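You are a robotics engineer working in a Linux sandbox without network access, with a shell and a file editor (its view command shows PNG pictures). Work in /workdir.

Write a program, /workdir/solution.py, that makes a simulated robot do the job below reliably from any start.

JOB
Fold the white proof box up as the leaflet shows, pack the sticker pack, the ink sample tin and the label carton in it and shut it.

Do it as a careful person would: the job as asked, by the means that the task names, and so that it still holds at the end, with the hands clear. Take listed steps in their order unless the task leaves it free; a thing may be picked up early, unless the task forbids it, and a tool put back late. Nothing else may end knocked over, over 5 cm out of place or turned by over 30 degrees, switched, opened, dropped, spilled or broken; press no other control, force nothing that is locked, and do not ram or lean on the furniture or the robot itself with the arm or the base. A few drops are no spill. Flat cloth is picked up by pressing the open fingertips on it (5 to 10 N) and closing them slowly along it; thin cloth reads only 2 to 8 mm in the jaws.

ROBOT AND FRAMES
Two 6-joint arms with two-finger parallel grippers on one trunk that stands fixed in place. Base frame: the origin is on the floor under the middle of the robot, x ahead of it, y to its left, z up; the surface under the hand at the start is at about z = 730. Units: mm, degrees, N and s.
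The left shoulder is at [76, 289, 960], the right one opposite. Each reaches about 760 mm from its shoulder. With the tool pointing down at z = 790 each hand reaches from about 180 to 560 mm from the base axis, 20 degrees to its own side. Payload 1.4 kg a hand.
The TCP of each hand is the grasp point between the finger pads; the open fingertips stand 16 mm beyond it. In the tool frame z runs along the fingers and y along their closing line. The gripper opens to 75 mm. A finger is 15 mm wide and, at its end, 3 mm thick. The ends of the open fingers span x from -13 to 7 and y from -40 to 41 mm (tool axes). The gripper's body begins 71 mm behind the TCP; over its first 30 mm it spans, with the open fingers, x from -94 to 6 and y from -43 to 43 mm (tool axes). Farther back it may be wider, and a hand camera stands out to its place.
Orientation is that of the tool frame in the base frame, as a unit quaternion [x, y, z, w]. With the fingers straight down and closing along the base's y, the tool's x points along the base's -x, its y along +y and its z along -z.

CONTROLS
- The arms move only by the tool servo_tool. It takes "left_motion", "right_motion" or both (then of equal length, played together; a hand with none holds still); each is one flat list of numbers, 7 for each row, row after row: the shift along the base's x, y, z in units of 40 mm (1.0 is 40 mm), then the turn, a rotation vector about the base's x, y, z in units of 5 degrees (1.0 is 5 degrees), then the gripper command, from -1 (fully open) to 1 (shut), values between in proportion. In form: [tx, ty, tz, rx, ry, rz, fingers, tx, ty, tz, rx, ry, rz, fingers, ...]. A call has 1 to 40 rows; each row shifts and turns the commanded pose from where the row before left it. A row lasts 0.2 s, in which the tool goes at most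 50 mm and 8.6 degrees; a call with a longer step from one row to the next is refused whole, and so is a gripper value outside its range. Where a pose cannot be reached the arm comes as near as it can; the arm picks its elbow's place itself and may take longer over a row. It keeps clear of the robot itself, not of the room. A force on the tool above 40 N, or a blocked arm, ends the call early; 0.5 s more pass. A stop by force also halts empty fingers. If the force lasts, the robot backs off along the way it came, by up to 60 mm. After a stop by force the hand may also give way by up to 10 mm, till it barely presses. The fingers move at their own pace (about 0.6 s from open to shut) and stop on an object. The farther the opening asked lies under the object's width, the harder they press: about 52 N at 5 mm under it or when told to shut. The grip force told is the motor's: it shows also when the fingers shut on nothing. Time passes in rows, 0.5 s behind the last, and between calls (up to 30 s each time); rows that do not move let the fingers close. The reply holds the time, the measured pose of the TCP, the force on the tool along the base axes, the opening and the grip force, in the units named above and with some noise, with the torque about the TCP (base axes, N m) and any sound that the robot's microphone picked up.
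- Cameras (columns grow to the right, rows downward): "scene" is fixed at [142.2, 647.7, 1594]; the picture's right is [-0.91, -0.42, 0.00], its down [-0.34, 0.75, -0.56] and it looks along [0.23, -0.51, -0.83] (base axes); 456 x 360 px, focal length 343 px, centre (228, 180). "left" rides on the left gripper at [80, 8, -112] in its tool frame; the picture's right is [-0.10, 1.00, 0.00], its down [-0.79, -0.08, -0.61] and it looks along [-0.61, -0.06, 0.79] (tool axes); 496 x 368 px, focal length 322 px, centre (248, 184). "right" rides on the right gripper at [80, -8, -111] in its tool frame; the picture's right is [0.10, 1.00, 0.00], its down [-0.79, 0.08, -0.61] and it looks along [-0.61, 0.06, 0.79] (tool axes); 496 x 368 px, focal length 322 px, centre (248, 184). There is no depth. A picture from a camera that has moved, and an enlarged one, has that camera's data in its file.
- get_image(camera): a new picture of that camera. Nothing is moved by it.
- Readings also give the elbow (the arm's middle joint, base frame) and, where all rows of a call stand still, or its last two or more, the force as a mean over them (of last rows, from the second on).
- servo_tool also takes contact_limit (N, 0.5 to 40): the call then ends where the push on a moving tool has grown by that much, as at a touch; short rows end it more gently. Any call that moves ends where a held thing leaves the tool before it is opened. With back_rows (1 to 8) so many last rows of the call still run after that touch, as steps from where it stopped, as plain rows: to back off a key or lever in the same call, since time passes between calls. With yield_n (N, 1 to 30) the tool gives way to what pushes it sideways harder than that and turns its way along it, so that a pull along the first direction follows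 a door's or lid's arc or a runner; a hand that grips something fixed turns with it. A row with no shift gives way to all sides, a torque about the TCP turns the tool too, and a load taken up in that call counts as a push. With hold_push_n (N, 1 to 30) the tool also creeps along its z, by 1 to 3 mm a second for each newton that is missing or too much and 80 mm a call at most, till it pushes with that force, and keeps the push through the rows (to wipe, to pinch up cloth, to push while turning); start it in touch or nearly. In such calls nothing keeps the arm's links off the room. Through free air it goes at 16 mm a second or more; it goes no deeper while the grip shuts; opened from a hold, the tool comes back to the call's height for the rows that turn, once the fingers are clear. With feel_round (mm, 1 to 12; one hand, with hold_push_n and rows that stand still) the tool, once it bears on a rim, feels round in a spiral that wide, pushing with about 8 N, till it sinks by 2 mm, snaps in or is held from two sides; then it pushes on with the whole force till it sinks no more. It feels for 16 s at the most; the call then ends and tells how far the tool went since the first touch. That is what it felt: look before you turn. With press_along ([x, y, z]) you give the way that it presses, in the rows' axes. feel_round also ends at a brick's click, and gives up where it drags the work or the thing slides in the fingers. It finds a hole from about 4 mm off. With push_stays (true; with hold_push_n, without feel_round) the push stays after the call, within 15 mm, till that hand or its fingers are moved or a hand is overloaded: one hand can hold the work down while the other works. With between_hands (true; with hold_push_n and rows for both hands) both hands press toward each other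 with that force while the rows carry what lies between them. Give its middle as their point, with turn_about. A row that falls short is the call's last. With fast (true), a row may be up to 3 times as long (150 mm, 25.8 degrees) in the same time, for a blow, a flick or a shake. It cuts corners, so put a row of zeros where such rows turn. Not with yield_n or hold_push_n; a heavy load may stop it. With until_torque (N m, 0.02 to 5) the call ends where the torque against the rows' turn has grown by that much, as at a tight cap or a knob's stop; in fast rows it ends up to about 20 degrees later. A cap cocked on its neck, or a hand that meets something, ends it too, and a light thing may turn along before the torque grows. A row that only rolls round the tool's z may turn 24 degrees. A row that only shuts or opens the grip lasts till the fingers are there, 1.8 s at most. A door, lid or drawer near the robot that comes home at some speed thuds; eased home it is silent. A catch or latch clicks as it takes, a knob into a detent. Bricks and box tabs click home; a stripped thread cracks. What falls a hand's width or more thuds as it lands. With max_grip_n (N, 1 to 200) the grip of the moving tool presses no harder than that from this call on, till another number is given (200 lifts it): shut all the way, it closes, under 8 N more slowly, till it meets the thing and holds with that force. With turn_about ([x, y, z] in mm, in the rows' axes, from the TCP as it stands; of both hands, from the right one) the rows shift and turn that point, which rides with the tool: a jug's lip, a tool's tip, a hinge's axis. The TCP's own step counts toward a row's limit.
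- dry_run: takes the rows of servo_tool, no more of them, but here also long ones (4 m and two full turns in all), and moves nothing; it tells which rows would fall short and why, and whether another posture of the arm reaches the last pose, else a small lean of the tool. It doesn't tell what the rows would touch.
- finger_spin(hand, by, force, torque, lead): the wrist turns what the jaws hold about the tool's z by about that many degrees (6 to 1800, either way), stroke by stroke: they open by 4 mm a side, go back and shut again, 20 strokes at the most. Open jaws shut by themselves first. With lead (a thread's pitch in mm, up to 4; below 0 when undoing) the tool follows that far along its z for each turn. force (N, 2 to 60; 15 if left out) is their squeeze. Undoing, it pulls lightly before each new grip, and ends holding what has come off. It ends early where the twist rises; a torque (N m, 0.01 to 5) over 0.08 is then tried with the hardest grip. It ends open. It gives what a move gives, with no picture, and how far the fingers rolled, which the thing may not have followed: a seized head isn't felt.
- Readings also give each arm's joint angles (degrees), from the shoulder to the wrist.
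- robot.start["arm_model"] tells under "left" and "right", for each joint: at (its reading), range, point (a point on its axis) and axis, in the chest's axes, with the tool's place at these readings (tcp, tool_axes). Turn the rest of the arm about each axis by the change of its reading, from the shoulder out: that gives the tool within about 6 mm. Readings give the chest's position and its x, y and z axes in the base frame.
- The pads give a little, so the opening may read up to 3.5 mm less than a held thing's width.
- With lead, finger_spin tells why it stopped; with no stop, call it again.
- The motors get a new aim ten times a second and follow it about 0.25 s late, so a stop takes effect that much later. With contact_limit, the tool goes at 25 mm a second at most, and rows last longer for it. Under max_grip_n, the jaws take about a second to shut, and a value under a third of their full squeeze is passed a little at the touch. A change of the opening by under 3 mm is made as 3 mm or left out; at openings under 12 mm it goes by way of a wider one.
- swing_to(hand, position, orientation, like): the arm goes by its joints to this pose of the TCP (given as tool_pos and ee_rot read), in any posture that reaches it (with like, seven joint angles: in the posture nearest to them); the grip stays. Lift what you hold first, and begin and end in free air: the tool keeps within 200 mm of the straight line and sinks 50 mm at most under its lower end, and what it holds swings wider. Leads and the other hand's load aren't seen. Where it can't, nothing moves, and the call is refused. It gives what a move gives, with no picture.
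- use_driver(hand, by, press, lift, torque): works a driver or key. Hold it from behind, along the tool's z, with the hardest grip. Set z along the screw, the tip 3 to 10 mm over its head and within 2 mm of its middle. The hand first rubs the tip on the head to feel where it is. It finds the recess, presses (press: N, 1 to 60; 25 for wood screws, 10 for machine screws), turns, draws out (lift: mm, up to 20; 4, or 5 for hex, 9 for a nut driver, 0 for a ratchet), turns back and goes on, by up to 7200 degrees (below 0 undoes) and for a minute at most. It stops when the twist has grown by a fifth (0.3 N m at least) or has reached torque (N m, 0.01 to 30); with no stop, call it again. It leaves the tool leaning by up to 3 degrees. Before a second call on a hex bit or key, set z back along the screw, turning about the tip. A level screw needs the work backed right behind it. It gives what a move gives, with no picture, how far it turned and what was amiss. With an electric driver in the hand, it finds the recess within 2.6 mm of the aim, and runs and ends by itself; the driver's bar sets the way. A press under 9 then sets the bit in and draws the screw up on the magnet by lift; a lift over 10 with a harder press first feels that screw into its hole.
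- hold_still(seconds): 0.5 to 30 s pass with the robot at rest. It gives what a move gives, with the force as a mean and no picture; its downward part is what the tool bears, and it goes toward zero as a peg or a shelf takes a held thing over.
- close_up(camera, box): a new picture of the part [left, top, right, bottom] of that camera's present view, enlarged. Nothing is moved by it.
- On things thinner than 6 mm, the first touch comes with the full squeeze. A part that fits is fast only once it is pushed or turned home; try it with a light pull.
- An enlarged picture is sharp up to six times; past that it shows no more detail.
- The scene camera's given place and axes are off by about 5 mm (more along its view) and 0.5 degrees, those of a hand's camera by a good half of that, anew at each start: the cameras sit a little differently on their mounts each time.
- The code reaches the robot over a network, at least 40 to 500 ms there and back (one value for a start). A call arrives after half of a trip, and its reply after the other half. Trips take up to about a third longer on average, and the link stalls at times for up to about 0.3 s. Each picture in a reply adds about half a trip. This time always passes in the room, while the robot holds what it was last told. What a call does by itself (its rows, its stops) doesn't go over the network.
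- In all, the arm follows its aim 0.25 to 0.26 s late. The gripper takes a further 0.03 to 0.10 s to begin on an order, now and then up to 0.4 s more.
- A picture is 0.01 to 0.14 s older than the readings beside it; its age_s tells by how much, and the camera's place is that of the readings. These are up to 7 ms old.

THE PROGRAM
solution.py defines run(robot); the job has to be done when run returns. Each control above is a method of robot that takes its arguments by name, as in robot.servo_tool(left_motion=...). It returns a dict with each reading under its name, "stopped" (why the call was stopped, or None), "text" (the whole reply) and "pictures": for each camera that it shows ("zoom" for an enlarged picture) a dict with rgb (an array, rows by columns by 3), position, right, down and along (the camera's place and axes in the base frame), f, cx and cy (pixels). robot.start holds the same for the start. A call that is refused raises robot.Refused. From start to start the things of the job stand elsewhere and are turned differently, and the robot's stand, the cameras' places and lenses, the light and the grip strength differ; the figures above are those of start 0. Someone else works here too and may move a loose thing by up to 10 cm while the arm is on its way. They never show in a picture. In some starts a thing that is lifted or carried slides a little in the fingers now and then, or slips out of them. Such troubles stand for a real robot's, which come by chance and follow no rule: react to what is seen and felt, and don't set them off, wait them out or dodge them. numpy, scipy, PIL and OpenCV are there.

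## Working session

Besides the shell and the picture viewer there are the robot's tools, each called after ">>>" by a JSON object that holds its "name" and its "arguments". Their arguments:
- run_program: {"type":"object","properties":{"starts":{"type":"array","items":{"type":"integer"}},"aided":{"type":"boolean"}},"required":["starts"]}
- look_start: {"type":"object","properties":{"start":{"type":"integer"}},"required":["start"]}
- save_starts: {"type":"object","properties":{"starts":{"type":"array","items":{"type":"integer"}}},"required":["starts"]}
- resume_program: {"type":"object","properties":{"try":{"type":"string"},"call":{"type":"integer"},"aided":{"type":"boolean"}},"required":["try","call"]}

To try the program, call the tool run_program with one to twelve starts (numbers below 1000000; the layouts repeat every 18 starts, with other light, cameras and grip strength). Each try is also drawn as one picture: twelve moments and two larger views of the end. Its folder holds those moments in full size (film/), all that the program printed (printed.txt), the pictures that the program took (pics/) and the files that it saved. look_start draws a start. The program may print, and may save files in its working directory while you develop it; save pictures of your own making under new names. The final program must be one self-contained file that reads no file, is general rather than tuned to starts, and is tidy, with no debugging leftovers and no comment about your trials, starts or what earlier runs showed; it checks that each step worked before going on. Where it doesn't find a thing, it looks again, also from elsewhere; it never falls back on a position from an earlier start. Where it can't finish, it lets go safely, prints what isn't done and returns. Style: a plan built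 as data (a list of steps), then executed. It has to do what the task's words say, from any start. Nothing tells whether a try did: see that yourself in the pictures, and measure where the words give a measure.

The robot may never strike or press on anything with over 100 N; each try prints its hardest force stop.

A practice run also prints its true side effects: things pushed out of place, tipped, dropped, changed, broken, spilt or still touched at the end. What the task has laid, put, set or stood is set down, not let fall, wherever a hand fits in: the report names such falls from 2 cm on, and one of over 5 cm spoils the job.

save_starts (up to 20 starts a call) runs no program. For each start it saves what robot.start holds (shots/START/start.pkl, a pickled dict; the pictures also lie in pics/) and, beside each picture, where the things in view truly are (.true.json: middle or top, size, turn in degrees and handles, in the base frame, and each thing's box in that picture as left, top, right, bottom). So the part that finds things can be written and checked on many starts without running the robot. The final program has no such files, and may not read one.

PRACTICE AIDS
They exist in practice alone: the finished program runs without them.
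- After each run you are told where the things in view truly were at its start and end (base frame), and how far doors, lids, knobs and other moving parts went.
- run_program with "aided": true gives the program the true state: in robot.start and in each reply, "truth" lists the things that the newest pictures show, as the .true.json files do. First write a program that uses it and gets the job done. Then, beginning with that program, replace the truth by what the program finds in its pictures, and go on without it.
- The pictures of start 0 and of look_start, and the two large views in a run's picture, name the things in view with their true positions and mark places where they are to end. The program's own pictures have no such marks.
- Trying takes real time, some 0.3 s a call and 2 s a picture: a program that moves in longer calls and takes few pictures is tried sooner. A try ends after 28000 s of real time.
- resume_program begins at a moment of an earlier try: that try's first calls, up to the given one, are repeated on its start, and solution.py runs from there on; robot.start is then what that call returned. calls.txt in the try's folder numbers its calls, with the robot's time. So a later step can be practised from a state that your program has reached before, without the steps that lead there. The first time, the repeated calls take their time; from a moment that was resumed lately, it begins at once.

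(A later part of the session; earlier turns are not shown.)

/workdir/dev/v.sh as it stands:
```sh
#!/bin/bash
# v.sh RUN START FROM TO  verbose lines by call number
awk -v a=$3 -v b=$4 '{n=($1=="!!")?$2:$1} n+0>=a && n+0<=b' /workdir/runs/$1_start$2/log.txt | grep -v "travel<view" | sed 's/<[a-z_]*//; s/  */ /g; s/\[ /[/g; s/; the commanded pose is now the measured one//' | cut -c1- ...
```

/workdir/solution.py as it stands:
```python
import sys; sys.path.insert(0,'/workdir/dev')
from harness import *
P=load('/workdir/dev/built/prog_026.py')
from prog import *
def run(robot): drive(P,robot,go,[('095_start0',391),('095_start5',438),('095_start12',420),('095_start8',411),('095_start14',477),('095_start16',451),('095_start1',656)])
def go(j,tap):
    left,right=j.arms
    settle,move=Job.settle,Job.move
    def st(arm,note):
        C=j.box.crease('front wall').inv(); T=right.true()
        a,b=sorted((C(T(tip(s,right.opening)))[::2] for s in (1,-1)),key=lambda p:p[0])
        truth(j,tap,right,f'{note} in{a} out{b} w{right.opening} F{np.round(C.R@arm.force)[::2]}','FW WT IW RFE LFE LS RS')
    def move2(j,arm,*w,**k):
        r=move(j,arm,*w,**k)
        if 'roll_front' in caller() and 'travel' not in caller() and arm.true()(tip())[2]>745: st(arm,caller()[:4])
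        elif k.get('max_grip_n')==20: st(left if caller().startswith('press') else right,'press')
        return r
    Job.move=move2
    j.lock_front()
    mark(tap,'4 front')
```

```bash
cd /workdir; for r in 096_start5 097_start12; do echo == $r; grep "^  T\|!!\|Trouble" runs/$r/log.txt | sed 's/  */ /g; s/\[ /[/g; s/ p[0-9]* / /' | cut -c1-150 | awk '/sett/{l=$0;next} {if(l)print l; l=""; print}' | tail -32; done
```

```text
== 096_start5
 !! 444 travel<carry stopped in row 14 (left hand): the force on the tool passed its limit at 42 N (the readings are from after the stop); the command
 T 499 roll in[93.3 16.5] out[93.3 16.5] w0.0 F[9. -1.] [-2.3 6.3 -1.5] LS=84 RS=88 FW=-0 WT=4 IW=19 LFE=80 RFE=81
 T 509 sett in[75.5 32.5] out[75.5 32.5] w0.0 F[5. 0.] [-2.1 6.7 -1.4] LS=84 RS=88 FW=9 WT=10 IW=27 LFE=80 RFE=81
 T 511 roll in[45.2 71.9] out[45.2 71.9] w0.0 F[4. -2.] [-2.1 6.7 -1.4] LS=84 RS=86 FW=40 WT=10 IW=25 LFE=80 RFE=82
 T 521 sett in[67. 58.3] out[67. 58.3] w0.0 F[-2. -1.] [-2.1 6.7 -1.4] LS=84 RS=86 FW=30 WT=6 IW=19 LFE=80 RFE=82
 T 523 roll in[59.2 66.9] out[84.3 50.4] w30.0 F[-0. -3.] [-2.1 6.7 -1.4] LS=84 RS=86 FW=35 WT=7 IW=21 LFE=80 RFE=82
 T 529 sett in[53.7 72.2] out[78.5 55.2] w30.0 F[3. -2.] [-2.1 6.7 -1.4] LS=84 RS=86 FW=39 WT=7 IW=21 LFE=80 RFE=82
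 T 531 roll in[32.2 82.3] out[73.6 54.7] w49.8 F[1. -1.] [-2.1 6.7 -1.4] LS=82 RS=85 FW=53 WT=8 IW=23 LFE=82 RFE=84
 T 535 sett in[28.4 84.8] out[69.4 56.5] w49.8 F[0. -2.] [-2.1 6.7 -1.4] LS=82 RS=85 FW=56 WT=8 IW=23 LFE=82 RFE=84
 T 537 roll in[-0.4 92.2] out[46.5 62.6] w55.5 F[3. 1.] [-2.1 6.7 -1.4] LS=81 RS=84 FW=75 WT=8 IW=23 LFE=86 RFE=87
 T 539 roll in[-23.6 88.6] out[25.2 62.2] w55.5 F[2. 2.] [-2.1 6.7 -1.4] LS=81 RS=84 FW=91 WT=9 IW=23 LFE=91 RFE=91
 T 547 sett in[-22.8 88.8] out[26.5 62.3] w55.9 F[3. 2.] [-2.1 6.7 -1.4] LS=81 RS=84 FW=91 WT=9 IW=24 LFE=91 RFE=91
 T 549 roll in[-30.7 81.2] out[20.9 59.8] w55.9 F[4. 5.] [-2.1 6.7 -1.4] LS=81 RS=84 FW=91 WT=15 IW=33 LFE=92 RFE=93
 T 551 roll in[-37. 68.3] out[16.8 53. ] w55.9 F[1. 6.] [-2.2 6.9 -1.6] LS=81 RS=84 FW=91 WT=31 IW=41 LFE=94 RFE=92
 T 553 roll in[-32.2 53.4] out[19.4 44.5] w52.4 F[-3. 7.] [-2.1 6.7 -1.4] LS=82 RS=84 FW=86 WT=43 IW=60 LFE=89 RFE=89
 T 563 sett in[-30.3 50.6] out[21.5 42.6] w52.4 F[-1. 3.] [-2.1 6.4 -1.4] LS=83 RS=84 FW=85 WT=42 IW=68 LFE=89 RFE=89
 T 565 roll in[-24.4 47.9] out[22.2 44.4] w46.7 F[-8. 7.] [-2.1 6.4 -1.4] LS=83 RS=84 FW=86 WT=38 IW=80 LFE=89 RFE=89
 T 575 sett in[-21.2 38.8] out[25.4 36.4] w46.7 F[3. 4.] [-2.2 6.1 -1.5] LS=85 RS=85 FW=89 WT=38 IW=106 LFE=89 RFE=89
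 T 577 roll in[-19. 39.1] out[17.5 38.4] w36.5 F[-2. 4.] [-2.1 5.7 -1.4] LS=86 RS=86 FW=89 WT=38 IW=108 LFE=89 RFE=89
 T 587 sett in[-21.1 33.7] out[15. 32.8] w36.1 F[1. 3.] [-2.1 5.7 -1.4] LS=86 RS=86 FW=89 WT=39 IW=111 LFE=90 RFE=90
 T 589 roll in[-22.2 36.2] out[4.4 35.9] w26.6 F[5. 2.] [-2. 5.3 -1.1] LS=86 RS=86 FW=89 WT=37 IW=109 LFE=89 RFE=89
 T 595 sett in[-22.8 33.1] out[3.8 33.2] w26.6 F[-4. 3.] [-2. 5.3 -1.1] LS=86 RS=86 FW=89 WT=37 IW=114 LFE=90 RFE=90
 T 597 roll in[-21.6 34.3] out[-3. 34.] w18.6 F[-2. 3.] [-2. 5.3 -1.1] LS=87 RS=87 FW=90 WT=37 IW=118 LFE=90 RFE=90
 T 613 sett in[-22.9 31.3] out[-5. 30.8] w17.9 F[5. 3.] [-1.2 8.1 -0.9] LS=87 RS=87 FW=90 WT=36 IW=122 LFE=90 RFE=90
 !! 614 roll_front<lock_front stopped in row 3 (right hand): the held thing left the tool; the commanded pose is now the measured one
 T 618 roll in[-22.7 32.2] out[-7.9 31.3] w14.8 F[-0. -1.] [-0.5 9.1 -0.9] LS=87 RS=87 FW=90 WT=40 IW=123 LFE=90 RFE=90
 T 628 sett in[-20.3 22.9] out[-5.5 22.4] w14.8 F[2. 7.] [-0.5 9.1 -0.9] LS=87 RS=87 FW=90 WT=46 IW=123 LFE=90 RFE=90
 T 630 roll in[-17.6 25. ] out[-8.2 24.7] w9.5 F[8. -1.] [-0.5 9.1 -0.9] LS=88 RS=88 FW=90 WT=55 IW=122 LFE=90 RFE=90
== 097_start12
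 T 472 roll in[86.1 23.7] out[86.1 23.7] w0.0 F[1. -1.] [0.6 1.4 0.1] LS=83 RS=88 FW=6 WT=4 IW=30 LFE=81 RFE=83
 T 474 roll in[67.9 54.5] out[67.9 54.5] w0.0 F[-2. -4.] [0.6 1.4 0.1] LS=83 RS=88 FW=19 WT=8 IW=39 LFE=81 RFE=83
 T 476 roll in[53.2 70.7] out[77.6 53.8] w29.7 F[0. -2.] [0.6 1.4 0.1] LS=83 RS=88 FW=31 WT=10 IW=43 LFE=81 RFE=83
 T 478 roll in[28.3 84.9] out[69.1 56.4] w49.8 F[0. -1.] [0.6 1.4 0.1] LS=83 RS=86 FW=49 WT=10 IW=43 LFE=81 RFE=84
 T 480 roll in[0. 93.5] out[47. 63.5] w55.7 F[4. 1.] [0.6 1.4 0.1] LS=81 RS=85 FW=67 WT=10 IW=43 LFE=84 RFE=86
 T 482 roll in[-24.5 90.6] out[24.3 63.6] w55.7 F[5. 2.] [0.6 1.4 0.1] LS=80 RS=85 FW=82 WT=10 IW=43 LFE=88 RFE=88
 T 484 roll in[-38.4 82.2] out[12.4 59.5] w55.7 F[3. 3.] [0.6 1.4 0.1] LS=80 RS=85 FW=89 WT=11 IW=48 LFE=90 RFE=90
 T 490 sett in[-33.8 79.1] out[17.8 58.1] w55.7 F[3. 4.] [0.6 1.4 0.1] LS=80 RS=85 FW=90 WT=11 IW=48 LFE=90 RFE=90
 T 492 roll in[-29.2 59.4] out[25.2 46.3] w56.0 F[3. 4.] [0.6 1.4 0.1] LS=80 RS=85 FW=80 WT=13 IW=86 LFE=87 RFE=88
 T 502 sett in[-26.5 58.6] out[27.9 46.3] w55.7 F[2. 2.] [0.6 1.4 0.1] LS=80 RS=85 FW=79 WT=10 IW=91 LFE=87 RFE=88
 T 504 roll in[-22.4 56.4] out[29. 49.5] w51.8 F[5. 6.] [0.6 1.4 0.1] LS=81 RS=85 FW=76 WT=9 IW=95 LFE=86 RFE=88
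 T 514 sett in[-29.9 53.8] out[21.3 45.8] w51.8 F[-1. 5.] [0.6 1.4 0.1] LS=83 RS=85 FW=84 WT=9 IW=96 LFE=97 RFE=89
 T 516 roll in[-23.3 46.4] out[22.5 43.1] w45.9 F[2. 6.] [0.6 1.4 0.1] LS=86 RS=86 FW=81 WT=9 IW=108 LFE=88 RFE=88
 T 526 sett in[-25.3 40.2] out[20.5 36.8] w45.9 F[-2. 4.] [0.6 1.4 0.1] LS=88 RS=88 FW=85 WT=10 IW=118 LFE=89 RFE=89
 T 528 roll in[-23.3 43.3] out[12.8 41.6] w36.1 F[-4. 4.] [0.6 1.4 0.1] LS=88 RS=88 FW=83 WT=9 IW=116 LFE=89 RFE=89
 T 536 sett in[-23.5 38.2] out[12.3 36.9] w35.8 F[4. 6.] [0.6 1.4 0.1] LS=89 RS=89 FW=85 WT=9 IW=122 LFE=89 RFE=89
 T 538 roll in[-20.6 37.9] out[4.3 37.8] w24.9 F[2. 3.] [0.6 1.4 0.1] LS=89 RS=89 FW=87 WT=9 IW=127 LFE=89 RFE=89
 T 548 sett in[-21.8 33.8] out[2.6 33.8] w24.4 F[0. 4.] [0.6 1.4 0.1] LS=89 RS=89 FW=89 WT=9 IW=132 LFE=90 RFE=90
 !! 549 roll_front<lock_front stopped in row 2 (right hand): the held thing left the tool; the commanded pose is now the measured one
 T 553 roll in[-19.6 36.3] out[-2.2 36. ] w17.4 F[-1. -1.] [0.6 3.4 0.1] LS=89 RS=89 FW=90 WT=15 IW=136 LFE=90 RFE=90
 T 563 sett in[-19.4 33.4] out[-2.3 33.1] w17.1 F[-6. 8.] [0.6 3.4 0.1] LS=89 RS=89 FW=90 WT=15 IW=136 LFE=90 RFE=90
 T 565 roll in[-17.7 33.6] out[-2. 33.3] w15.7 F[-3. 9.] [0.6 3.4 0.1] LS=90 RS=90 FW=90 WT=18 IW=136 LFE=90 RFE=90
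 T 578 sett in[-17.9 31.3] out[-2.2 30.8] w15.7 F[-1. 11.] [1.7 3.7 0.1] LS=90 RS=90 FW=90 WT=24 IW=134 LFE=90 RFE=90
 T 580 roll in[-17.6 33.5] out[-3.3 33. ] w14.3 F[-1. 0.] [1.7 3.7 0.1] LS=90 RS=90 FW=90 WT=26 IW=133 LFE=90 RFE=90
 raise Trouble('the inner wall has not come down')
prog.Trouble: the inner wall has not come down
```

```bash
cd /workdir; ls runs | grep "^08[1-6]\|^07" | tr '\n' ' '; echo; for r in $(ls runs | grep "^08[1-5]"); do p=$(grep -o "/workdir/dev/built/prog_[0-9]*.py" runs/$r/solution.py); echo "== $r $(grep -o "fold_up('[a-z ]*', [0-9]*)" $p | tr '\n' ' ')"; grep "^  T\|click" runs/$r/log.txt | grep -o "FW=[-0-9]* WT=[-0-9]* IW=[-0-9]*\|click" | sed 's/FW=//; s/ WT=/,/; s/ IW=/,/' | uniq | tr '\n' ' ' | cut -c1-420; echo; done; tail -12 runs/096_start5/log.txt | cut -c1-200
```

```text
070_start13 071_start13 072_start13 073_start13 074_start0 074_start1 074_start2 074_start3 074_start4 074_start5 074_start6 074_start7 074_start8 075_start10 075_start11 075_start12 075_start13 075_start14 075_start15 075_start16 075_start17 075_start6 075_start9 076_start11 076_start13 076_start15 076_start16 076_start17 076_start9 077_start11 077_start13 077_start15 077_start16 077_start17 077_start9 078_start13 079_start13 081_start11 082_start11 082_start13 082_start16 082_start6 083_start11 083_start13 083_start16 084_start13 085_start13 086_start13 
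== 081_start11 fold_up('inner wall', 24) 

== 082_start11 fold_up('inner wall', 24) 

== 082_start13 fold_up('inner wall', 24) 

== 082_start16 fold_up('inner wall', 24) 

== 082_start6 fold_up('inner wall', 24) 

== 083_start11 fold_up('inner wall', 24) 

== 083_start13 fold_up('inner wall', 24) 

== 083_start16 fold_up('inner wall', 24) 

== 084_start13 fold_up('inner wall', 24) 
0,-1,12 0,11,40 26,10,36 38,9,33 50,9,32 69,8,32 80,8,32 91,8,32 93,13,43 94,15,61 94,15,72 94,15,76 91,14,102 90,14,119 90,16,123 90,43,123 91,57,122 

== 085_start13 fold_up('inner wall', 19) 
0,-0,24 5,4,33 19,7,38 35,9,41 52,9,41 70,8,39 85,8,39 91,10,45 91,12,58 91,12,61 91,11,71 91,10,82 89,8,92 90,9,110 90,9,118 90,8,120 

    ~~~~~~~~~~~~~~^^^^^^^^^^^^^
  File "/workdir/dev/built/prog_026.py", line 821, in do
    self.chosen = self.choose(next(running))
                  ~~~~~~~~~~~^^^^^^^^^^^^^^^
  File "/workdir/dev/harness.py", line 60, in choose2
    try: o=choose(j,reach)
           ~~~~~~^^^^^^^^^
  File "/workdir/dev/built/prog_026.py", line 989, in choose
    raise OutOfReach(f'the {reach.arm.hand} hand does not reach')
prog.OutOfReach: the left hand does not reach

end 634 t1040
```

```bash
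cd /workdir; awk '/turn the four ears in/{f=1} f' runs/095_start7/log.txt | grep -v "^    " | head -14 | cut -c1-170; dev/v.sh 095 7 536 580 | sed 's/ dq.*//' | cut -c1-120; echo; dev/v.sh 095 0 486 530 | sed 's/ dq.*//' | cut -c1-120
```

```text
== 452 t1004 3 turn the four ears in
  ratchet[0,-1,46] p64-65 t1053 [381.3 146.3  -5.8] e[ 0.7  0.2 -0. ] s0.73 IW=22(22)
  route roll_front 2/2  [381.3 146.3  -5.8] -> [400. 140.   0.] 0s
  carry[0,0,-1,0] p66-66 t1074 [399.6 137.6  -0.5] e[-1.  -0.1  0. ] s0.82
  !! 527 roll_front<lock_front stopped in row 3 (right hand): the force on the tool passed its limit at 40 N (the readings are from after the stop); the commanded pose is
  !! 539 roll_front<lock_front stopped in row 3 (right hand): the held thing left the tool; the commanded pose is now the measured one
  glance p67 s0.47 n59 by [0.3 3.2 2.2] e[-0.6  6.9  2.2]
  !! 568 press_top<lock_front heard: click, click
  press_top[270,-10,20] p68-69 t1217 [399.6 134.1  -0.3] e[0.  0.1 0.3] s0.81 WT=88(80) IW=89(99)
== 584 t1217 4 roll the front wall over the ears and lock it
  ratchet[0,-1,46] p70-71 t1264 [398.7 134.5  -0.5] e[0.1 0.8 0.1] s0.83 LW=25(25)
  ratchet[0,-1,46] p72-73 t1311 [396.6 135.   -0.6] e[-1.8  1.3 -0.2] s0.82 LW=42(41)
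  !! 634 ratchet<fold_up stopped in row 4 (left hand): the held thing left the tool; the commanded pose is now the measured one
  ratchet[0,-1,46] p74-75 t1343 [398.5 137.   -1.2] e[-1.9  1.6 -0.4] s0.80
 536 settle r [-38.9 -87.6 22.9] miss [1.1 -7.3 -1.1] w 19.5 F [2. 6. 3.]
 537 settle r [-39.2 -86.7 22.9] miss [0.8 -6.4 -1. ] w 19.4 F [2. 4. 4.]
 538 settle r [-39.5 -86.5 22.2] miss [0.5 -6.2 -1.8] w 19.4 F [1. 3. 3.]
 !! 539 roll_front stopped in row 3 (right hand): the held thing left the tool
 542 roll_front l [-3.3 48.8 -1. ] miss [-3.3 4. -6.2] w 0.0 F [-1. -3. 20.]
 542 roll_front r [-38.1 -83.9 23. ] miss [0.8 -0.2 0.8] w 15.7 F [1. -0. -1.]
 543 settle r [-38. -84.6 21.1] miss [2. -1.5 6.4] w 15.7 F [-2. -1. 5.]
 544 settle r [-37.6 -84.4 21.1] miss [2.4 -1.2 6.4] w 15.6 F [-2. -3. 6.]
 545 settle r [-38.3 -83.4 21. ] miss [1.7 -0.3 6.3] w 15.7 F [-1. -0. 6.]
 546 settle r [-38.6 -83.7 20.2] miss [1.4 -0.6 5.5] w 15.6 F [-1. -1. 7.]
 547 settle r [-38.4 -83.8 19.5] miss [1.6 -0.6 4.8] w 15.6 F [-1. -1. 8.]
 548 roll_front r [-37.9 -86.2 21.6] miss [0.6 -2.4 2.2] w 10.3 F [0. -1. -0.]
 549 let_go l [-3.4 44.6 3.3] miss [-0. -4.2 4.3] w 0.0 F [1. 1. 4.]
 550 let_go l [-2.9 102.4 68.9] miss [-0.9 -1.2 -1.5] w 0.0 F [1. 0. -2.]
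 552 travel l [64.5 -82.3 84.7] miss [-3.5 -1.7 -0.3] w 0.0 F [-4. 1. -0.]
 553 settle l [67.7 -82.5 85.4] miss [-0.3 -1.8 0.4] w 0.0 F [-5. 0. 0.]
 556 track l [69.8 -82.3 62.8] miss [1.8 -1.6 0.7] w 0.0 F [-0. -0. 1.]
 557 settle l [67.8 -81.7 60.4] miss [-0.2 -1. -1.6] w 0.0 F [-1. 0. 2.]
 558 settle l [66.6 -80.2 57. ] miss [-1.4 0.4 -5. ] w 0.0 F [4. -2. 0.]
 559 settle l [64.9 -79.4 58.1] miss [-3.1 1.2 -3.9] w 0.0 F [-1. 0. -0.]
 560 press_top l [66.6 -73.9 48.1] miss [-1.4 6.7 -5.9] w 0.0 F [0. -1. 2.]
 561 press_top l [65.8 -72.8 44.4] miss [-2.2 7.8 -8.6] w 0.0 F [-2. 1. 14.]
 562 press_top r [-38.7 -86.7 20.4] miss [-0.3 -2.9 1. ] w 8.7 F [-1. -2. 4.]
 563 press_top l [64.8 -71.9 42.1] miss [-3.2 8.7 -10.9] w 0.0 F [-2. -0. 21.]
 564 press_top r [-39. -86.8 18.8] miss [-0.6 -3. -0.6] w 12.4 F [0. -1. 5.]
 565 press_top l [65.1 -71.5 41.1] miss [-2.9 9.2 -11.9] w 0.0 F [-1. 0. 20.]
 566 press_top r [-39.5 -88. 18. ] miss [-1. -4.2 -1.4] w 8.8 F [-1. -2. 5.]
 567 press_top l [64.6 -71. 40.7] miss [-3.3 9.6 -12.3] w 0.0 F [-1. -0. 21.]
 !! 568 press_top heard: click, click
 568 press_top r [-41.7 -88. 13.5] miss [-3.2 -4.2 -5.9] w 11.9 F [-1. -1. 1.]
 569 press_top r [-41. -89. 14.6] miss [-2.6 -5.2 -4.9] w 19.9 F [-1. -2. -1.]
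 570 press_top l [64.8 -70.8 39.7] miss [-3.2 9.9 -12.3] w 0.0 F [-0. -0. 20.]
 572 let_go l [64.5 -75.3 45.5] miss [-0.2 -4.5 5.8] w 0.0 F [0. 1. 5.]
 573 let_go l [79.6 -46.3 124.9] miss [-1.6 -1.3 0.6] w 0.0 F [-0. -0. -1.]
 574 let_go r [-40.9 -88.9 13.9] miss [-0.5 -0.7 -0.8] w 25.9 F [-0. 0. 1.]
 575 let_go r [-70.8 -87.1 97.3] miss [-0.3 -0.8 -2.1] w 25.9 F [1. 3. -1.]
 576 travel r [-95.5 -470.4 183.4] miss [-3.2 -1.8 -0.6] w 25.9 F [3. -0. 1.]

 !! 486 settle stopped in row 1 (right hand): the held thing left the tool
 489 settle l [0.8 48.8 1.1] miss [0.7 3.9 -4.2] w 0.0 F [1. -2. 20.]
 489 settle r [-37.6 -80.7 33.4] miss [0. -0.1 0. ] w 18.0 F [0. 0. -0.]
 !! 490 roll_front stopped in row 4 (right hand): the held thing left the tool
 493 roll_front l [-0.3 48.1 1. ] miss [-0.4 3.3 -4.3] w 0.0 F [1. -1. 19.]
 493 roll_front r [-37. -82.8 27.4] miss [0.3 0.4 0.1] w 14.2 F [1. 1. -1.]
 494 settle r [-38.4 -81.6 26.9] miss [1.6 1.4 12.2] w 14.2 F [-3. -7. 6.]
 495 settle r [-37.5 -82.7 26.4] miss [2.4 0.4 11.7] w 14.0 F [0. 1. 7.]
 496 settle r [-38.2 -82.1 25.6] miss [1.8 1. 10.9] w 14.0 F [-2. -4. 7.]
 497 settle r [-37.7 -82.9 24.4] miss [2.2 0.1 9.7] w 14.0 F [-1. -1. 10.]
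 498 settle r [-38.5 -82.5 21.9] miss [1.4 0.5 7.2] w 13.9 F [-2. -3. 9.]
 499 roll_front r [-37.8 -83.2 24. ] miss [0.7 -0.7 2.1] w 9.8 F [-2. -4. -0.]
 500 let_go l [0.7 45.8 4.3] miss [0.6 -2.3 3.3] w 0.0 F [2. 1. 2.]
 501 let_go l [-0.8 101.3 71.6] miss [-1.4 -2.3 -0.2] w 0.0 F [-1. -2. -2.]
 504 travel l [64.1 -82.9 86. ] miss [-3.9 -2.2 1. ] w 0.0 F [-4. 1. 0.]
 505 settle l [67.1 -81.9 85.5] miss [-0.9 -1.2 0.5] w 0.0 F [-0. 2. 0.]
 508 track l [71. -79.6 61.2] miss [3. 1. -0.9] w 0.0 F [3. 0. 0.]
 509 settle l [66.1 -79.2 59.5] miss [-1.9 1.5 -2.6] w 0.0 F [-4. 0. 2.]
 510 settle l [67.6 -79.5 60.1] miss [-0.4 1.2 -1.9] w 0.0 F [-3. 0. 0.]
 511 settle l [67.6 -79.5 60.1] miss [-0.4 1.2 -1.9] w 0.0 F [-3. 1. -0.]
 512 press_top l [66.9 -74.5 42.4] miss [-1.1 6.2 -11.6] w 0.0 F [-2. 1. 1.]
 513 press_top l [55.4 -54. 5.5] miss [-12.6 26.6 -47.6] w 0.0 F [-5. 1. 2.]
 514 press_top r [-41.3 -93.2 22.5] miss [-1.1 -2.3 0.6] w 8.4 F [0. -0. 6.]
 515 press_top l [55.9 -49. 0.3] miss [-12.1 31.7 -52.7] w 0.0 F [-0. -2. 12.]
 516 press_top r [-40.5 -92.2 21.5] miss [-0.4 -1.3 -0.4] w 10.4 F [-1. -1. 4.]
 517 press_top l [55.2 -49. -0.3] miss [-12.8 31.7 -53.3] w 0.0 F [-1. -1. 15.]
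 518 press_top r [-40.4 -93.6 21.3] miss [-0.3 -2.6 -0.6] w 8.5 F [-2. -2. 4.]
 519 press_top l [55.2 -49. -0.3] miss [-12.8 31.7 -53.3] w 0.0 F [-2. -1. 15.]
 520 press_top r [-40.3 -91.9 21.5] miss [-0.2 -1. -0.4] w 11.9 F [-1. -2. 3.]
 521 press_top l [55.2 -49. -0.3] miss [-12.8 31.7 -53.3] w 0.0 F [-1. -1. 16.]
 522 press_top r [-40.8 -93.1 20.6] miss [-0.7 -2.1 -1.3] w 8.4 F [-2. -2. 3.]
 523 press_top l [55.2 -49. -0.3] miss [-12.8 31.7 -53.3] w 0.0 F [0. -1. 15.]
 524 press_top r [-39.9 -91.7 19.4] miss [0.3 -0.7 -2.5] w 13.6 F [-2. -2. 4.]
 525 press_top r [-39.1 -90. 19.6] miss [1.1 1. -2.3] w 19.9 F [-0. -1. -0.]
 526 press_top l [55.5 -49. 0.1] miss [-12.5 31.7 -51.9] w 0.0 F [-1. -1. 16.]
 528 let_go l [55.1 -51.5 2. ] miss [0. -2.5 2.5] w 0.0 F [-0. 0. 3.]
 529 let_go l [71.1 -35. 84.7] miss [-2.5 0.8 -1.8] w 0.0 F [-4. -1. -1.]
 530 let_go r [-38.9 -88.3 21.6] miss [0.6 0.9 1.2] w 26.2 F [-2. -4. -0.]
```

```bash
cd /workdir; cat src/4a_vision.py; grep -n "HINGES\[[a-z]*\]\[3\]" src/* | cut -c1-110
```

```text
# ---------------------------------------------------------------- seeing the box

SLOT = [(31.5, -81.3), (31.5, -76.7), (68, -76.7), (68, -81.3)]
SHEET_CORNER, SHEET_SCALE = vec(-150, -200), 4


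def draw_sheet():
    """The flat blank as a raster of panel numbers, 255 where there is no card."""
    sheet = np.full((550 * SHEET_SCALE, 300 * SHEET_SCALE), 255, np.uint8)
    for i, name in enumerate(PANELS):
        cv2.fillPoly(sheet, [np.int32(np.rint((outline(name) - SHEET_CORNER) * SHEET_SCALE))], i)
    return sheet


SHEET = draw_sheet()


def panel_at(points):
    i = np.clip(np.rint((points[..., :2] - SHEET_CORNER) * SHEET_SCALE), 0, np.array(SHEET.shape[::-1]) - 1).astype(int)
    return SHEET[i[..., 1], i[..., 0]]


def edge_samples():
    """Spots along the blank's cut edges and creases: panel, place, way out of the panel, and whether it is a crease."""
    found = []
    loops = [*((i, outline(name)) for i, name in enumerate(PANELS)), (0, np.array(SLOT)), (0, np.array(SLOT)[::-1] * (-1, 1))]
    for i, corners in loops:
        for a, b in zip(corners, np.roll(corners, -1, 0)):
            n, out = int(np.linalg.norm(b - a) / 5), unit(b - a)[::-1] * (1, -1)
            for spot in a + (b - a) * (np.arange(n)[:, None] + .5) / max(n, 1):
                beside = panel_at(spot + out)
                crease = i > 0 and beside == PANELS.index(HINGES[PANELS[i]][0])
                if crease or beside in (255, i):
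                    found.append((i, *spot, MID, *out, 0, crease))
    found = np.array(found)
    return found[:, 0].astype(int), found[:, 1:4], found[:, 4:7], found[:, 7] > 0


EDGE_PANEL, EDGE_SPOT, EDGE_OUT, EDGE_CREASE = edge_samples()


def marks(box, picture):
    """The box's edges that a camera should see: places, tangents (dark on their left), panels, and whether the dark side is known."""
    frames, eye = [box.panel(name) for name in PANELS], picture.camera.p
    R, origin = np.array([F.R for F in frames]), np.array([F.p for F in frames])
    spot = np.einsum('nij,nj->ni', R[EDGE_PANEL], EDGE_SPOT) + origin[EDGE_PANEL]
    out, up = np.einsum('nij,nj->ni', R[EDGE_PANEL], EDGE_OUT), R[EDGE_PANEL, :, 2]
    ray = eye - spot
    far = np.linalg.norm(ray, axis=1)
    facing, ahead = (ray * up).sum(1) / far, (ray * out).sum(1) / far
    face = np.where(facing > 0, 1, -1)[:, None] * up
    cut = ~EDGE_CREASE & (2 * MID * ahead * picture.f / far > .7)
    folded = vec(0, *box.angle.values())[EDGE_PANEL] > 35
    near = np.where(EDGE_CREASE, folded & (np.abs(facing) > .15), cut | (np.abs(facing) > .1))
    beyond = cut & (2 * MID * ahead * picture.f / far > 1.6) & (spot[:, 2] > TABLE + 6)
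    inward = np.where(EDGE_CREASE & (facing > 0), MID, 0)[:, None] * out
    P = np.r_[(spot + MID * face - inward)[near], (spot - MID * face)[beyond]]
    dark = np.r_[np.where(cut[:, None], -face, out)[near], face[beyond]]
    T = np.cross(up, out)
    T = np.r_[T[near], T[beyond]]
    T *= np.sign((np.cross(P - eye, T) * dark).sum(1))[:, None]
    panel = np.r_[EDGE_PANEL[near], EDGE_PANEL[beyond]]
    signed = np.r_[(cut | (~EDGE_CREASE & (face[:, 2] > .85)))[near], beyond[beyond]]

    local, lens = np.einsum('pji,pnj->pni', R, P - origin[:, None]), np.einsum('pji,pj->pi', R, eye - origin)[:, None]
    index, hidden = np.arange(len(PANELS))[:, None], False
    for level in (0, 2 * MID):
        t = (level - local[..., 2]) / (lens[..., 2] - local[..., 2] + 1e-9)
        hit = panel_at(local + t[..., None] * (lens - local)) == index
        hidden |= (hit & (t > .004) & (t < 1) & (index != panel)).any(0)
    return P[~hidden], T[~hidden], panel[~hidden], signed[~hidden]


def sample(image, at):
    return cv2.remap(image, at[..., 0].astype(np.float32), at[..., 1].astype(np.float32), cv2.INTER_LINEAR)


def tidy(mask, *steps):
    """Closes gaps (size above zero) and removes specks (below zero), in that order of steps."""
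    mask = np.uint8(mask)
    for size in steps:
        mask = cv2.morphologyEx(mask, cv2.MORPH_CLOSE if size > 0 else cv2.MORPH_OPEN, np.ones((abs(size),) * 2))
    return mask


class Picture:
    """A hand camera's picture, its edges, and where the camera was; what is dark and within these balls is the robot."""

    def __init__(self, arm, picture, balls):
        self.arm, self.q, self.camera = arm, arm.q.copy(), arm.camera(arm.q)
        self.rgb, self.f, self.centre = picture['rgb'], picture['f'], vec(picture['cx'], picture['cy']) - .5
        grey = cv2.GaussianBlur(np.float32(self.rgb.min(2)), (0, 0), 1.5)
        rays = np.dstack([*(np.mgrid[:grey.shape[0]:4, :grey.shape[1]:4][::-1] - self.centre[:, None, None]), np.full(grey[::4, ::4].shape, self.f)])
        centres = self.camera.inv()(balls[:, :3])
        ahead = rays @ centres.T / np.linalg.norm(rays, axis=2, keepdims=True)
        within = ((ahead > 0) & ((centres ** 2).sum(1) - ahead ** 2 < balls[:, 3] ** 2)).any(2)
        robot = tidy(grey < .4 * np.percentile(grey, 90), -5) & cv2.resize(np.uint8(within), grey.shape[::-1])
        self.clear = np.pad(1 - cv2.dilate(robot, np.ones((9, 9)))[2:-2, 2:-2], 2)

    @lru_cache(maxsize=4)
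    def slope(self):
        shade = np.log(cv2.GaussianBlur(np.float32(self.rgb.min(2)), (0, 0), .8) + 10)
        return np.dstack([cv2.Sobel(shade, cv2.CV_32F, *d) * self.clear / 8 for d in ((1, 0), (0, 1))])

    def pixels(self, points):
        d = (points - self.camera.p) @ self.camera.R
        return self.centre + self.f * d[..., :2] / np.maximum(d[..., 2:], 1e-3)

    def normals(self, P, T):
        n = np.cross(P - self.camera.p, T) @ self.camera.R[:, :2]
        return n / np.linalg.norm(n, axis=-1, keepdims=True)

    def shows(self, points):
        return sample(self.clear, np.clip(self.pixels(points), -9, 999)[None])[0] > 0

    @lru_cache(maxsize=4)
    def spread(self, reach):
        """For 16 directions, and 8 of either sign: by how many percent edges within so many pixels are commoner than by chance."""
        (gx, gy), size = np.moveaxis(self.slope(), 2, 0), (reach | 1,) * 2
        maps = np.zeros((24, *gx.shape), np.int8)
        for k in range(24):
            c, s = np.float32((cos(22.5 * k), sin(22.5 * k)))
            across = -gx * c - gy * s
            strong = np.clip(((across if k < 16 else np.abs(across)) - np.abs(gx * s - gy * c) - .006) / .025, 0, 1)
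            wide = cv2.blur(cv2.dilate(strong, np.ones(size)), size)
            maps[k] = np.rint(100 * (wide - cv2.blur(wide, (8 * reach + 15,) * 2) - .15) * self.clear)
        return maps

    def evidence(self, P, T, signed, reach):
        """How much better than by chance edges run within so many pixels of these marks."""
        at = np.clip(np.rint(self.pixels(P)), 0, np.array(self.clear.shape[::-1]) - 1).astype(int)
        n = self.normals(P, T)
        k = np.rint(np.arctan2(n[..., 1], n[..., 0]) * 8 / np.pi).astype(int) % 16
        return self.spread(reach)[np.where(signed, k, 16 + k % 8), at[..., 1], at[..., 0]].sum(-1, dtype=float) / 100

    def match(self, P, T, signed, reach):
        """For each mark: the image normal, how many pixels along it the edge lies, and how plain that edge is."""
        n, steps = self.normals(P, T), np.arange(-reach - .5, reach + .6, .5)
        g = sample(self.slope(), self.pixels(P)[:, None] + steps[:, None] * n[:, None])
        across, along = -(g * n[:, None]).sum(2), g[..., 0] * n[:, 1:] - g[..., 1] * n[:, :1]
        rise = np.where(signed[:, None], across, np.abs(across)) - .7 * np.abs(along)
        peak = (rise[:, 1:-1] >= rise[:, :-2]) & (rise[:, 1:-1] >= rise[:, 2:])
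        k = 1 + (peak * np.minimum(rise, .03 + .1 * rise)[:, 1:-1] * (1 - .5 * (steps[1:-1] / reach) ** 2)).argmax(1)
        before, top, after = (rise[np.arange(len(k)), k + d] for d in (-1, 0, 1))
        offset = steps[k] + .25 * np.clip((after - before) / np.maximum(2 * top - before - after, 1e-6), -1, 1)
        return n, offset, np.clip((top - .006) / .02, 0, 1) * peak.any(1)


def search_pose(box, pictures, span, swing, step, but=(), keep=1):
    """The best poses of the box within a span of millimetres and a swing of degrees."""
    grid = np.arange(-span, span + .1, step)
    shifts = np.array([(x, y, 0) for x in grid for y in grid])
    loose = CARRIES[:, [name in but for name in HINGES]].any(1)
    rated = []
    for yaw in np.arange(-swing, swing + .1, step / 2.5):
        trial, score = box.moved(box.pose + (0, 0, yaw)), 0
        for picture in pictures:
            P, T, panel, signed = marks(trial, picture)
            use = np.flatnonzero(~loose[panel])[::1 + int(step > 3) + int(step > 6)]
            reach = int(round(1.5 * step * picture.f / np.linalg.norm(picture.camera.p - box.frame().p)))
            score = score + picture.evidence(P[use] + shifts[:, None], T[use], signed[use], min(reach, 15))
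        rated += [(score[i], trial.pose + shifts[i]) for i in np.argsort(-score)[:keep]]
    best = []
    for _, pose in sorted(rated, key=lambda r: -r[0]):
        if len(best) < keep and all(np.linalg.norm((pose - other) * (1, 1, 2.5)) > 3 * step for other in best):
            best.append(pose)
    return best


def search_angles(box, pictures, names):
    """The angles of one crease, or of two in a row, that the pictures bear out best; what is seen along the first does not count."""
    C = box.crease(names[0])

    def score(angles, reach):
        total, trial = 0, box.bent(dict(zip(names, angles)))
        for picture in pictures:
            P, T, _, signed = marks(trial, picture)
            rays = P - picture.camera.p
            off = np.abs(rays @ unit(np.cross(C(MID * Z) - picture.camera.p, C.R[:, 1]))) > .016 * np.linalg.norm(rays, axis=1)
            total += picture.evidence(P[off], T[off], signed[off], reach)
        return total
    grid = list(product(range(-6, 126, 3)))
    if len(names) > 1:
        rough = sorted(product(range(0, 91, 9), range(-4, 124, 6)), key=lambda angles: -score(angles, 11))[:4]
        grid = {(a + i, b + k - i) for a, b in rough for i, k in product((-6, -3, 0, 3, 6), (-4, -2, 0, 2, 4))}
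    return dict(zip(names, max(grid, key=lambda angles: score(angles, 3))))


class Fit:
    """The box's pose and angles and the cameras' places, refined until the model's edges lie on the pictures'."""

    def __init__(self, box, pictures, pose=(8, 8, 3), angles=0, camera=(1.2, .25), reaches=(5, 4, 3, 2, 2)):
        self.box, self.pictures = box.moved(box.pose), pictures
        cameras, size = [picture.camera for picture in pictures], 3 + len(HINGES)
        prior = np.r_[pose, np.broadcast_to(angles, len(HINGES)), np.tile(np.repeat(camera, 3), len(pictures))].clip(1e-3) ** -2.
        x = np.zeros(len(prior))
        for reach in reaches:
            self.rows = [self.equations(picture, reach) for picture in pictures]
            J = np.concatenate([np.c_[Jb, np.kron(np.eye(len(pictures))[i], Jc)] for i, (Jb, Jc, *_) in enumerate(self.rows)])
            offset, plain, self.panel = (np.concatenate([row[k] for row in self.rows]) for k in (2, 3, 4))
            step = np.zeros_like(x)
            for _ in range(4):
                weight = .5 * plain / (1 + ((offset - J @ step) / (.3 * reach)) ** 2) ** 2
                H = J.T @ (J * weight[:, None]) + np.diag(prior)
                step = np.linalg.solve(H, J.T @ (weight * offset) - prior * x)
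            x += step
            self.box = box.moved(box.pose + x[:3]).bent({name: box.angle[name] + a for name, a in zip(HINGES, x[3:size])})
            for picture, C, d in zip(pictures, cameras, x[size:].reshape(-1, 6)):
                picture.camera = C * Frame(d[:3], from_rotvec(d[3:]))
        self.matched = plain * (np.abs(offset - J @ step) < 1.2)
        self.information, self.doubt = H[-6:, -6:], np.sqrt(np.diag(np.linalg.inv(H)))
        self.cameras = [picture.camera for picture in pictures]
        for picture, C in zip(pictures, cameras):
            picture.camera = C

    def equations(self, picture, reach):
        """How each mark's pixel moves with the box and with the camera, where its edge is seen, how plainly, and its panel."""
        P, T, panel, signed = marks(self.box, picture)
        seen = picture.shows(P)
        if not seen.any():
            return np.zeros((0, 3 + len(HINGES))), np.zeros((0, 6)), np.zeros(0), np.zeros(0), np.zeros(0, int)
        P, T, panel, signed = P[seen], T[seen], panel[seen], signed[seen]
        n, offset, plain = picture.match(P, T, signed, reach)
        d = (P - picture.camera.p) @ picture.camera.R
        local = picture.f * np.c_[n, -(n * d[:, :2]).sum(1) / d[:, 2]] / d[:, 2:]
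        g = local @ picture.camera.R.T
        creases = [self.box.crease(name) for name in HINGES]
        turns = np.array([(np.cross(-C.R[:, 1], P - C(MID * Z)) * g).sum(1) for C in creases]).T * CARRIES[panel]
        yaw = (np.cross(Z, P - self.box.frame().p) * g).sum(1)
        return np.c_[g[:, :2], np.radians(np.c_[yaw, turns])], -np.c_[local, np.radians(np.cross(d, local))], offset, plain, panel

    def share(self, name=None):
        """The share of the marks in view that lie on edges: of the whole box, or of what a crease carries."""
        own = np.ones(len(self.panel), bool) if name is None else CARRIES[self.panel, list(HINGES).index(name)]
        return self.matched[own].sum() / (own.sum() + 5)


def sight(box, picture, span, swing, step):
    """Looks for the flat blank with a camera whose place is only roughly known; None if it is not there."""
    fits = [Fit(box.moved(pose), [picture], pose=(0, 0, 0), camera=(15, 3), reaches=(12, 9, 7, 5, 4, 3, 2, 2))
            for pose in search_pose(box, [picture], span, swing, step, keep=6)]
    best = max(fits, key=lambda fit: fit.matched.sum() * fit.share())
    return best if best.share() > .6 and best.matched.sum() > 50 else None


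ERROR_SIZES = vec(.5, .7, .7, 4, 4, 4, 15, 8, 8, 3, 3, 2, .3, .3, .3)


def calibrate(arms, pose, sightings):
    """Sets the arms' errors so that all sightings agree on one pose of the blank, and returns that pose."""
    slack = np.diag(np.repeat((.35, .08), 3) ** 2)
    weights = [np.linalg.cholesky(np.linalg.inv(np.linalg.inv(fit.information) + slack)).T for fit in sightings]
    seen = [fit.box.frame().inv() * fit.cameras[0] for fit in sightings]

    def misfit(x):
        errors, blank, out = x[3:].reshape(len(arms), -1), planar(*x[:3]), []
        for fit, W, C in zip(sightings, weights, seen):
            picture = fit.pictures[0]
            D = (blank * C).inv() * picture.arm.camera(picture.q, errors[arms.index(picture.arm)])
            r = W @ np.r_[D.p, np.degrees((D.R - D.R.T)[[2, 0, 1], [1, 2, 0]] / 2)]
            out.append(r / (1 + r @ r / 16) ** .25)
        return np.r_[np.concatenate(out), (errors / ERROR_SIZES).ravel()]
    x = least_squares(misfit, np.r_[pose, np.concatenate([arm.error for arm in arms])], x_scale=np.r_[9, 9, 2, np.tile(ERROR_SIZES, len(arms))], max_nfev=12).x
    for arm, error in zip(arms, x[3:].reshape(len(arms), -1)):
        arm.error = error
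    return x[:3]
src/7_folding.py:72:        C, length, now = self.box.crease(name), HINGES[name][3], max(0, self.box.angle[nam
src/7_folding.py:115:        at, w = partial(pose, along, flip), 26 + 2 * HINGES[name][3] * sin(start - now)
src/7_folding.py:125:        C, length, now = self.box.crease(name), HINGES[name][3], self.box.angle[name]
```

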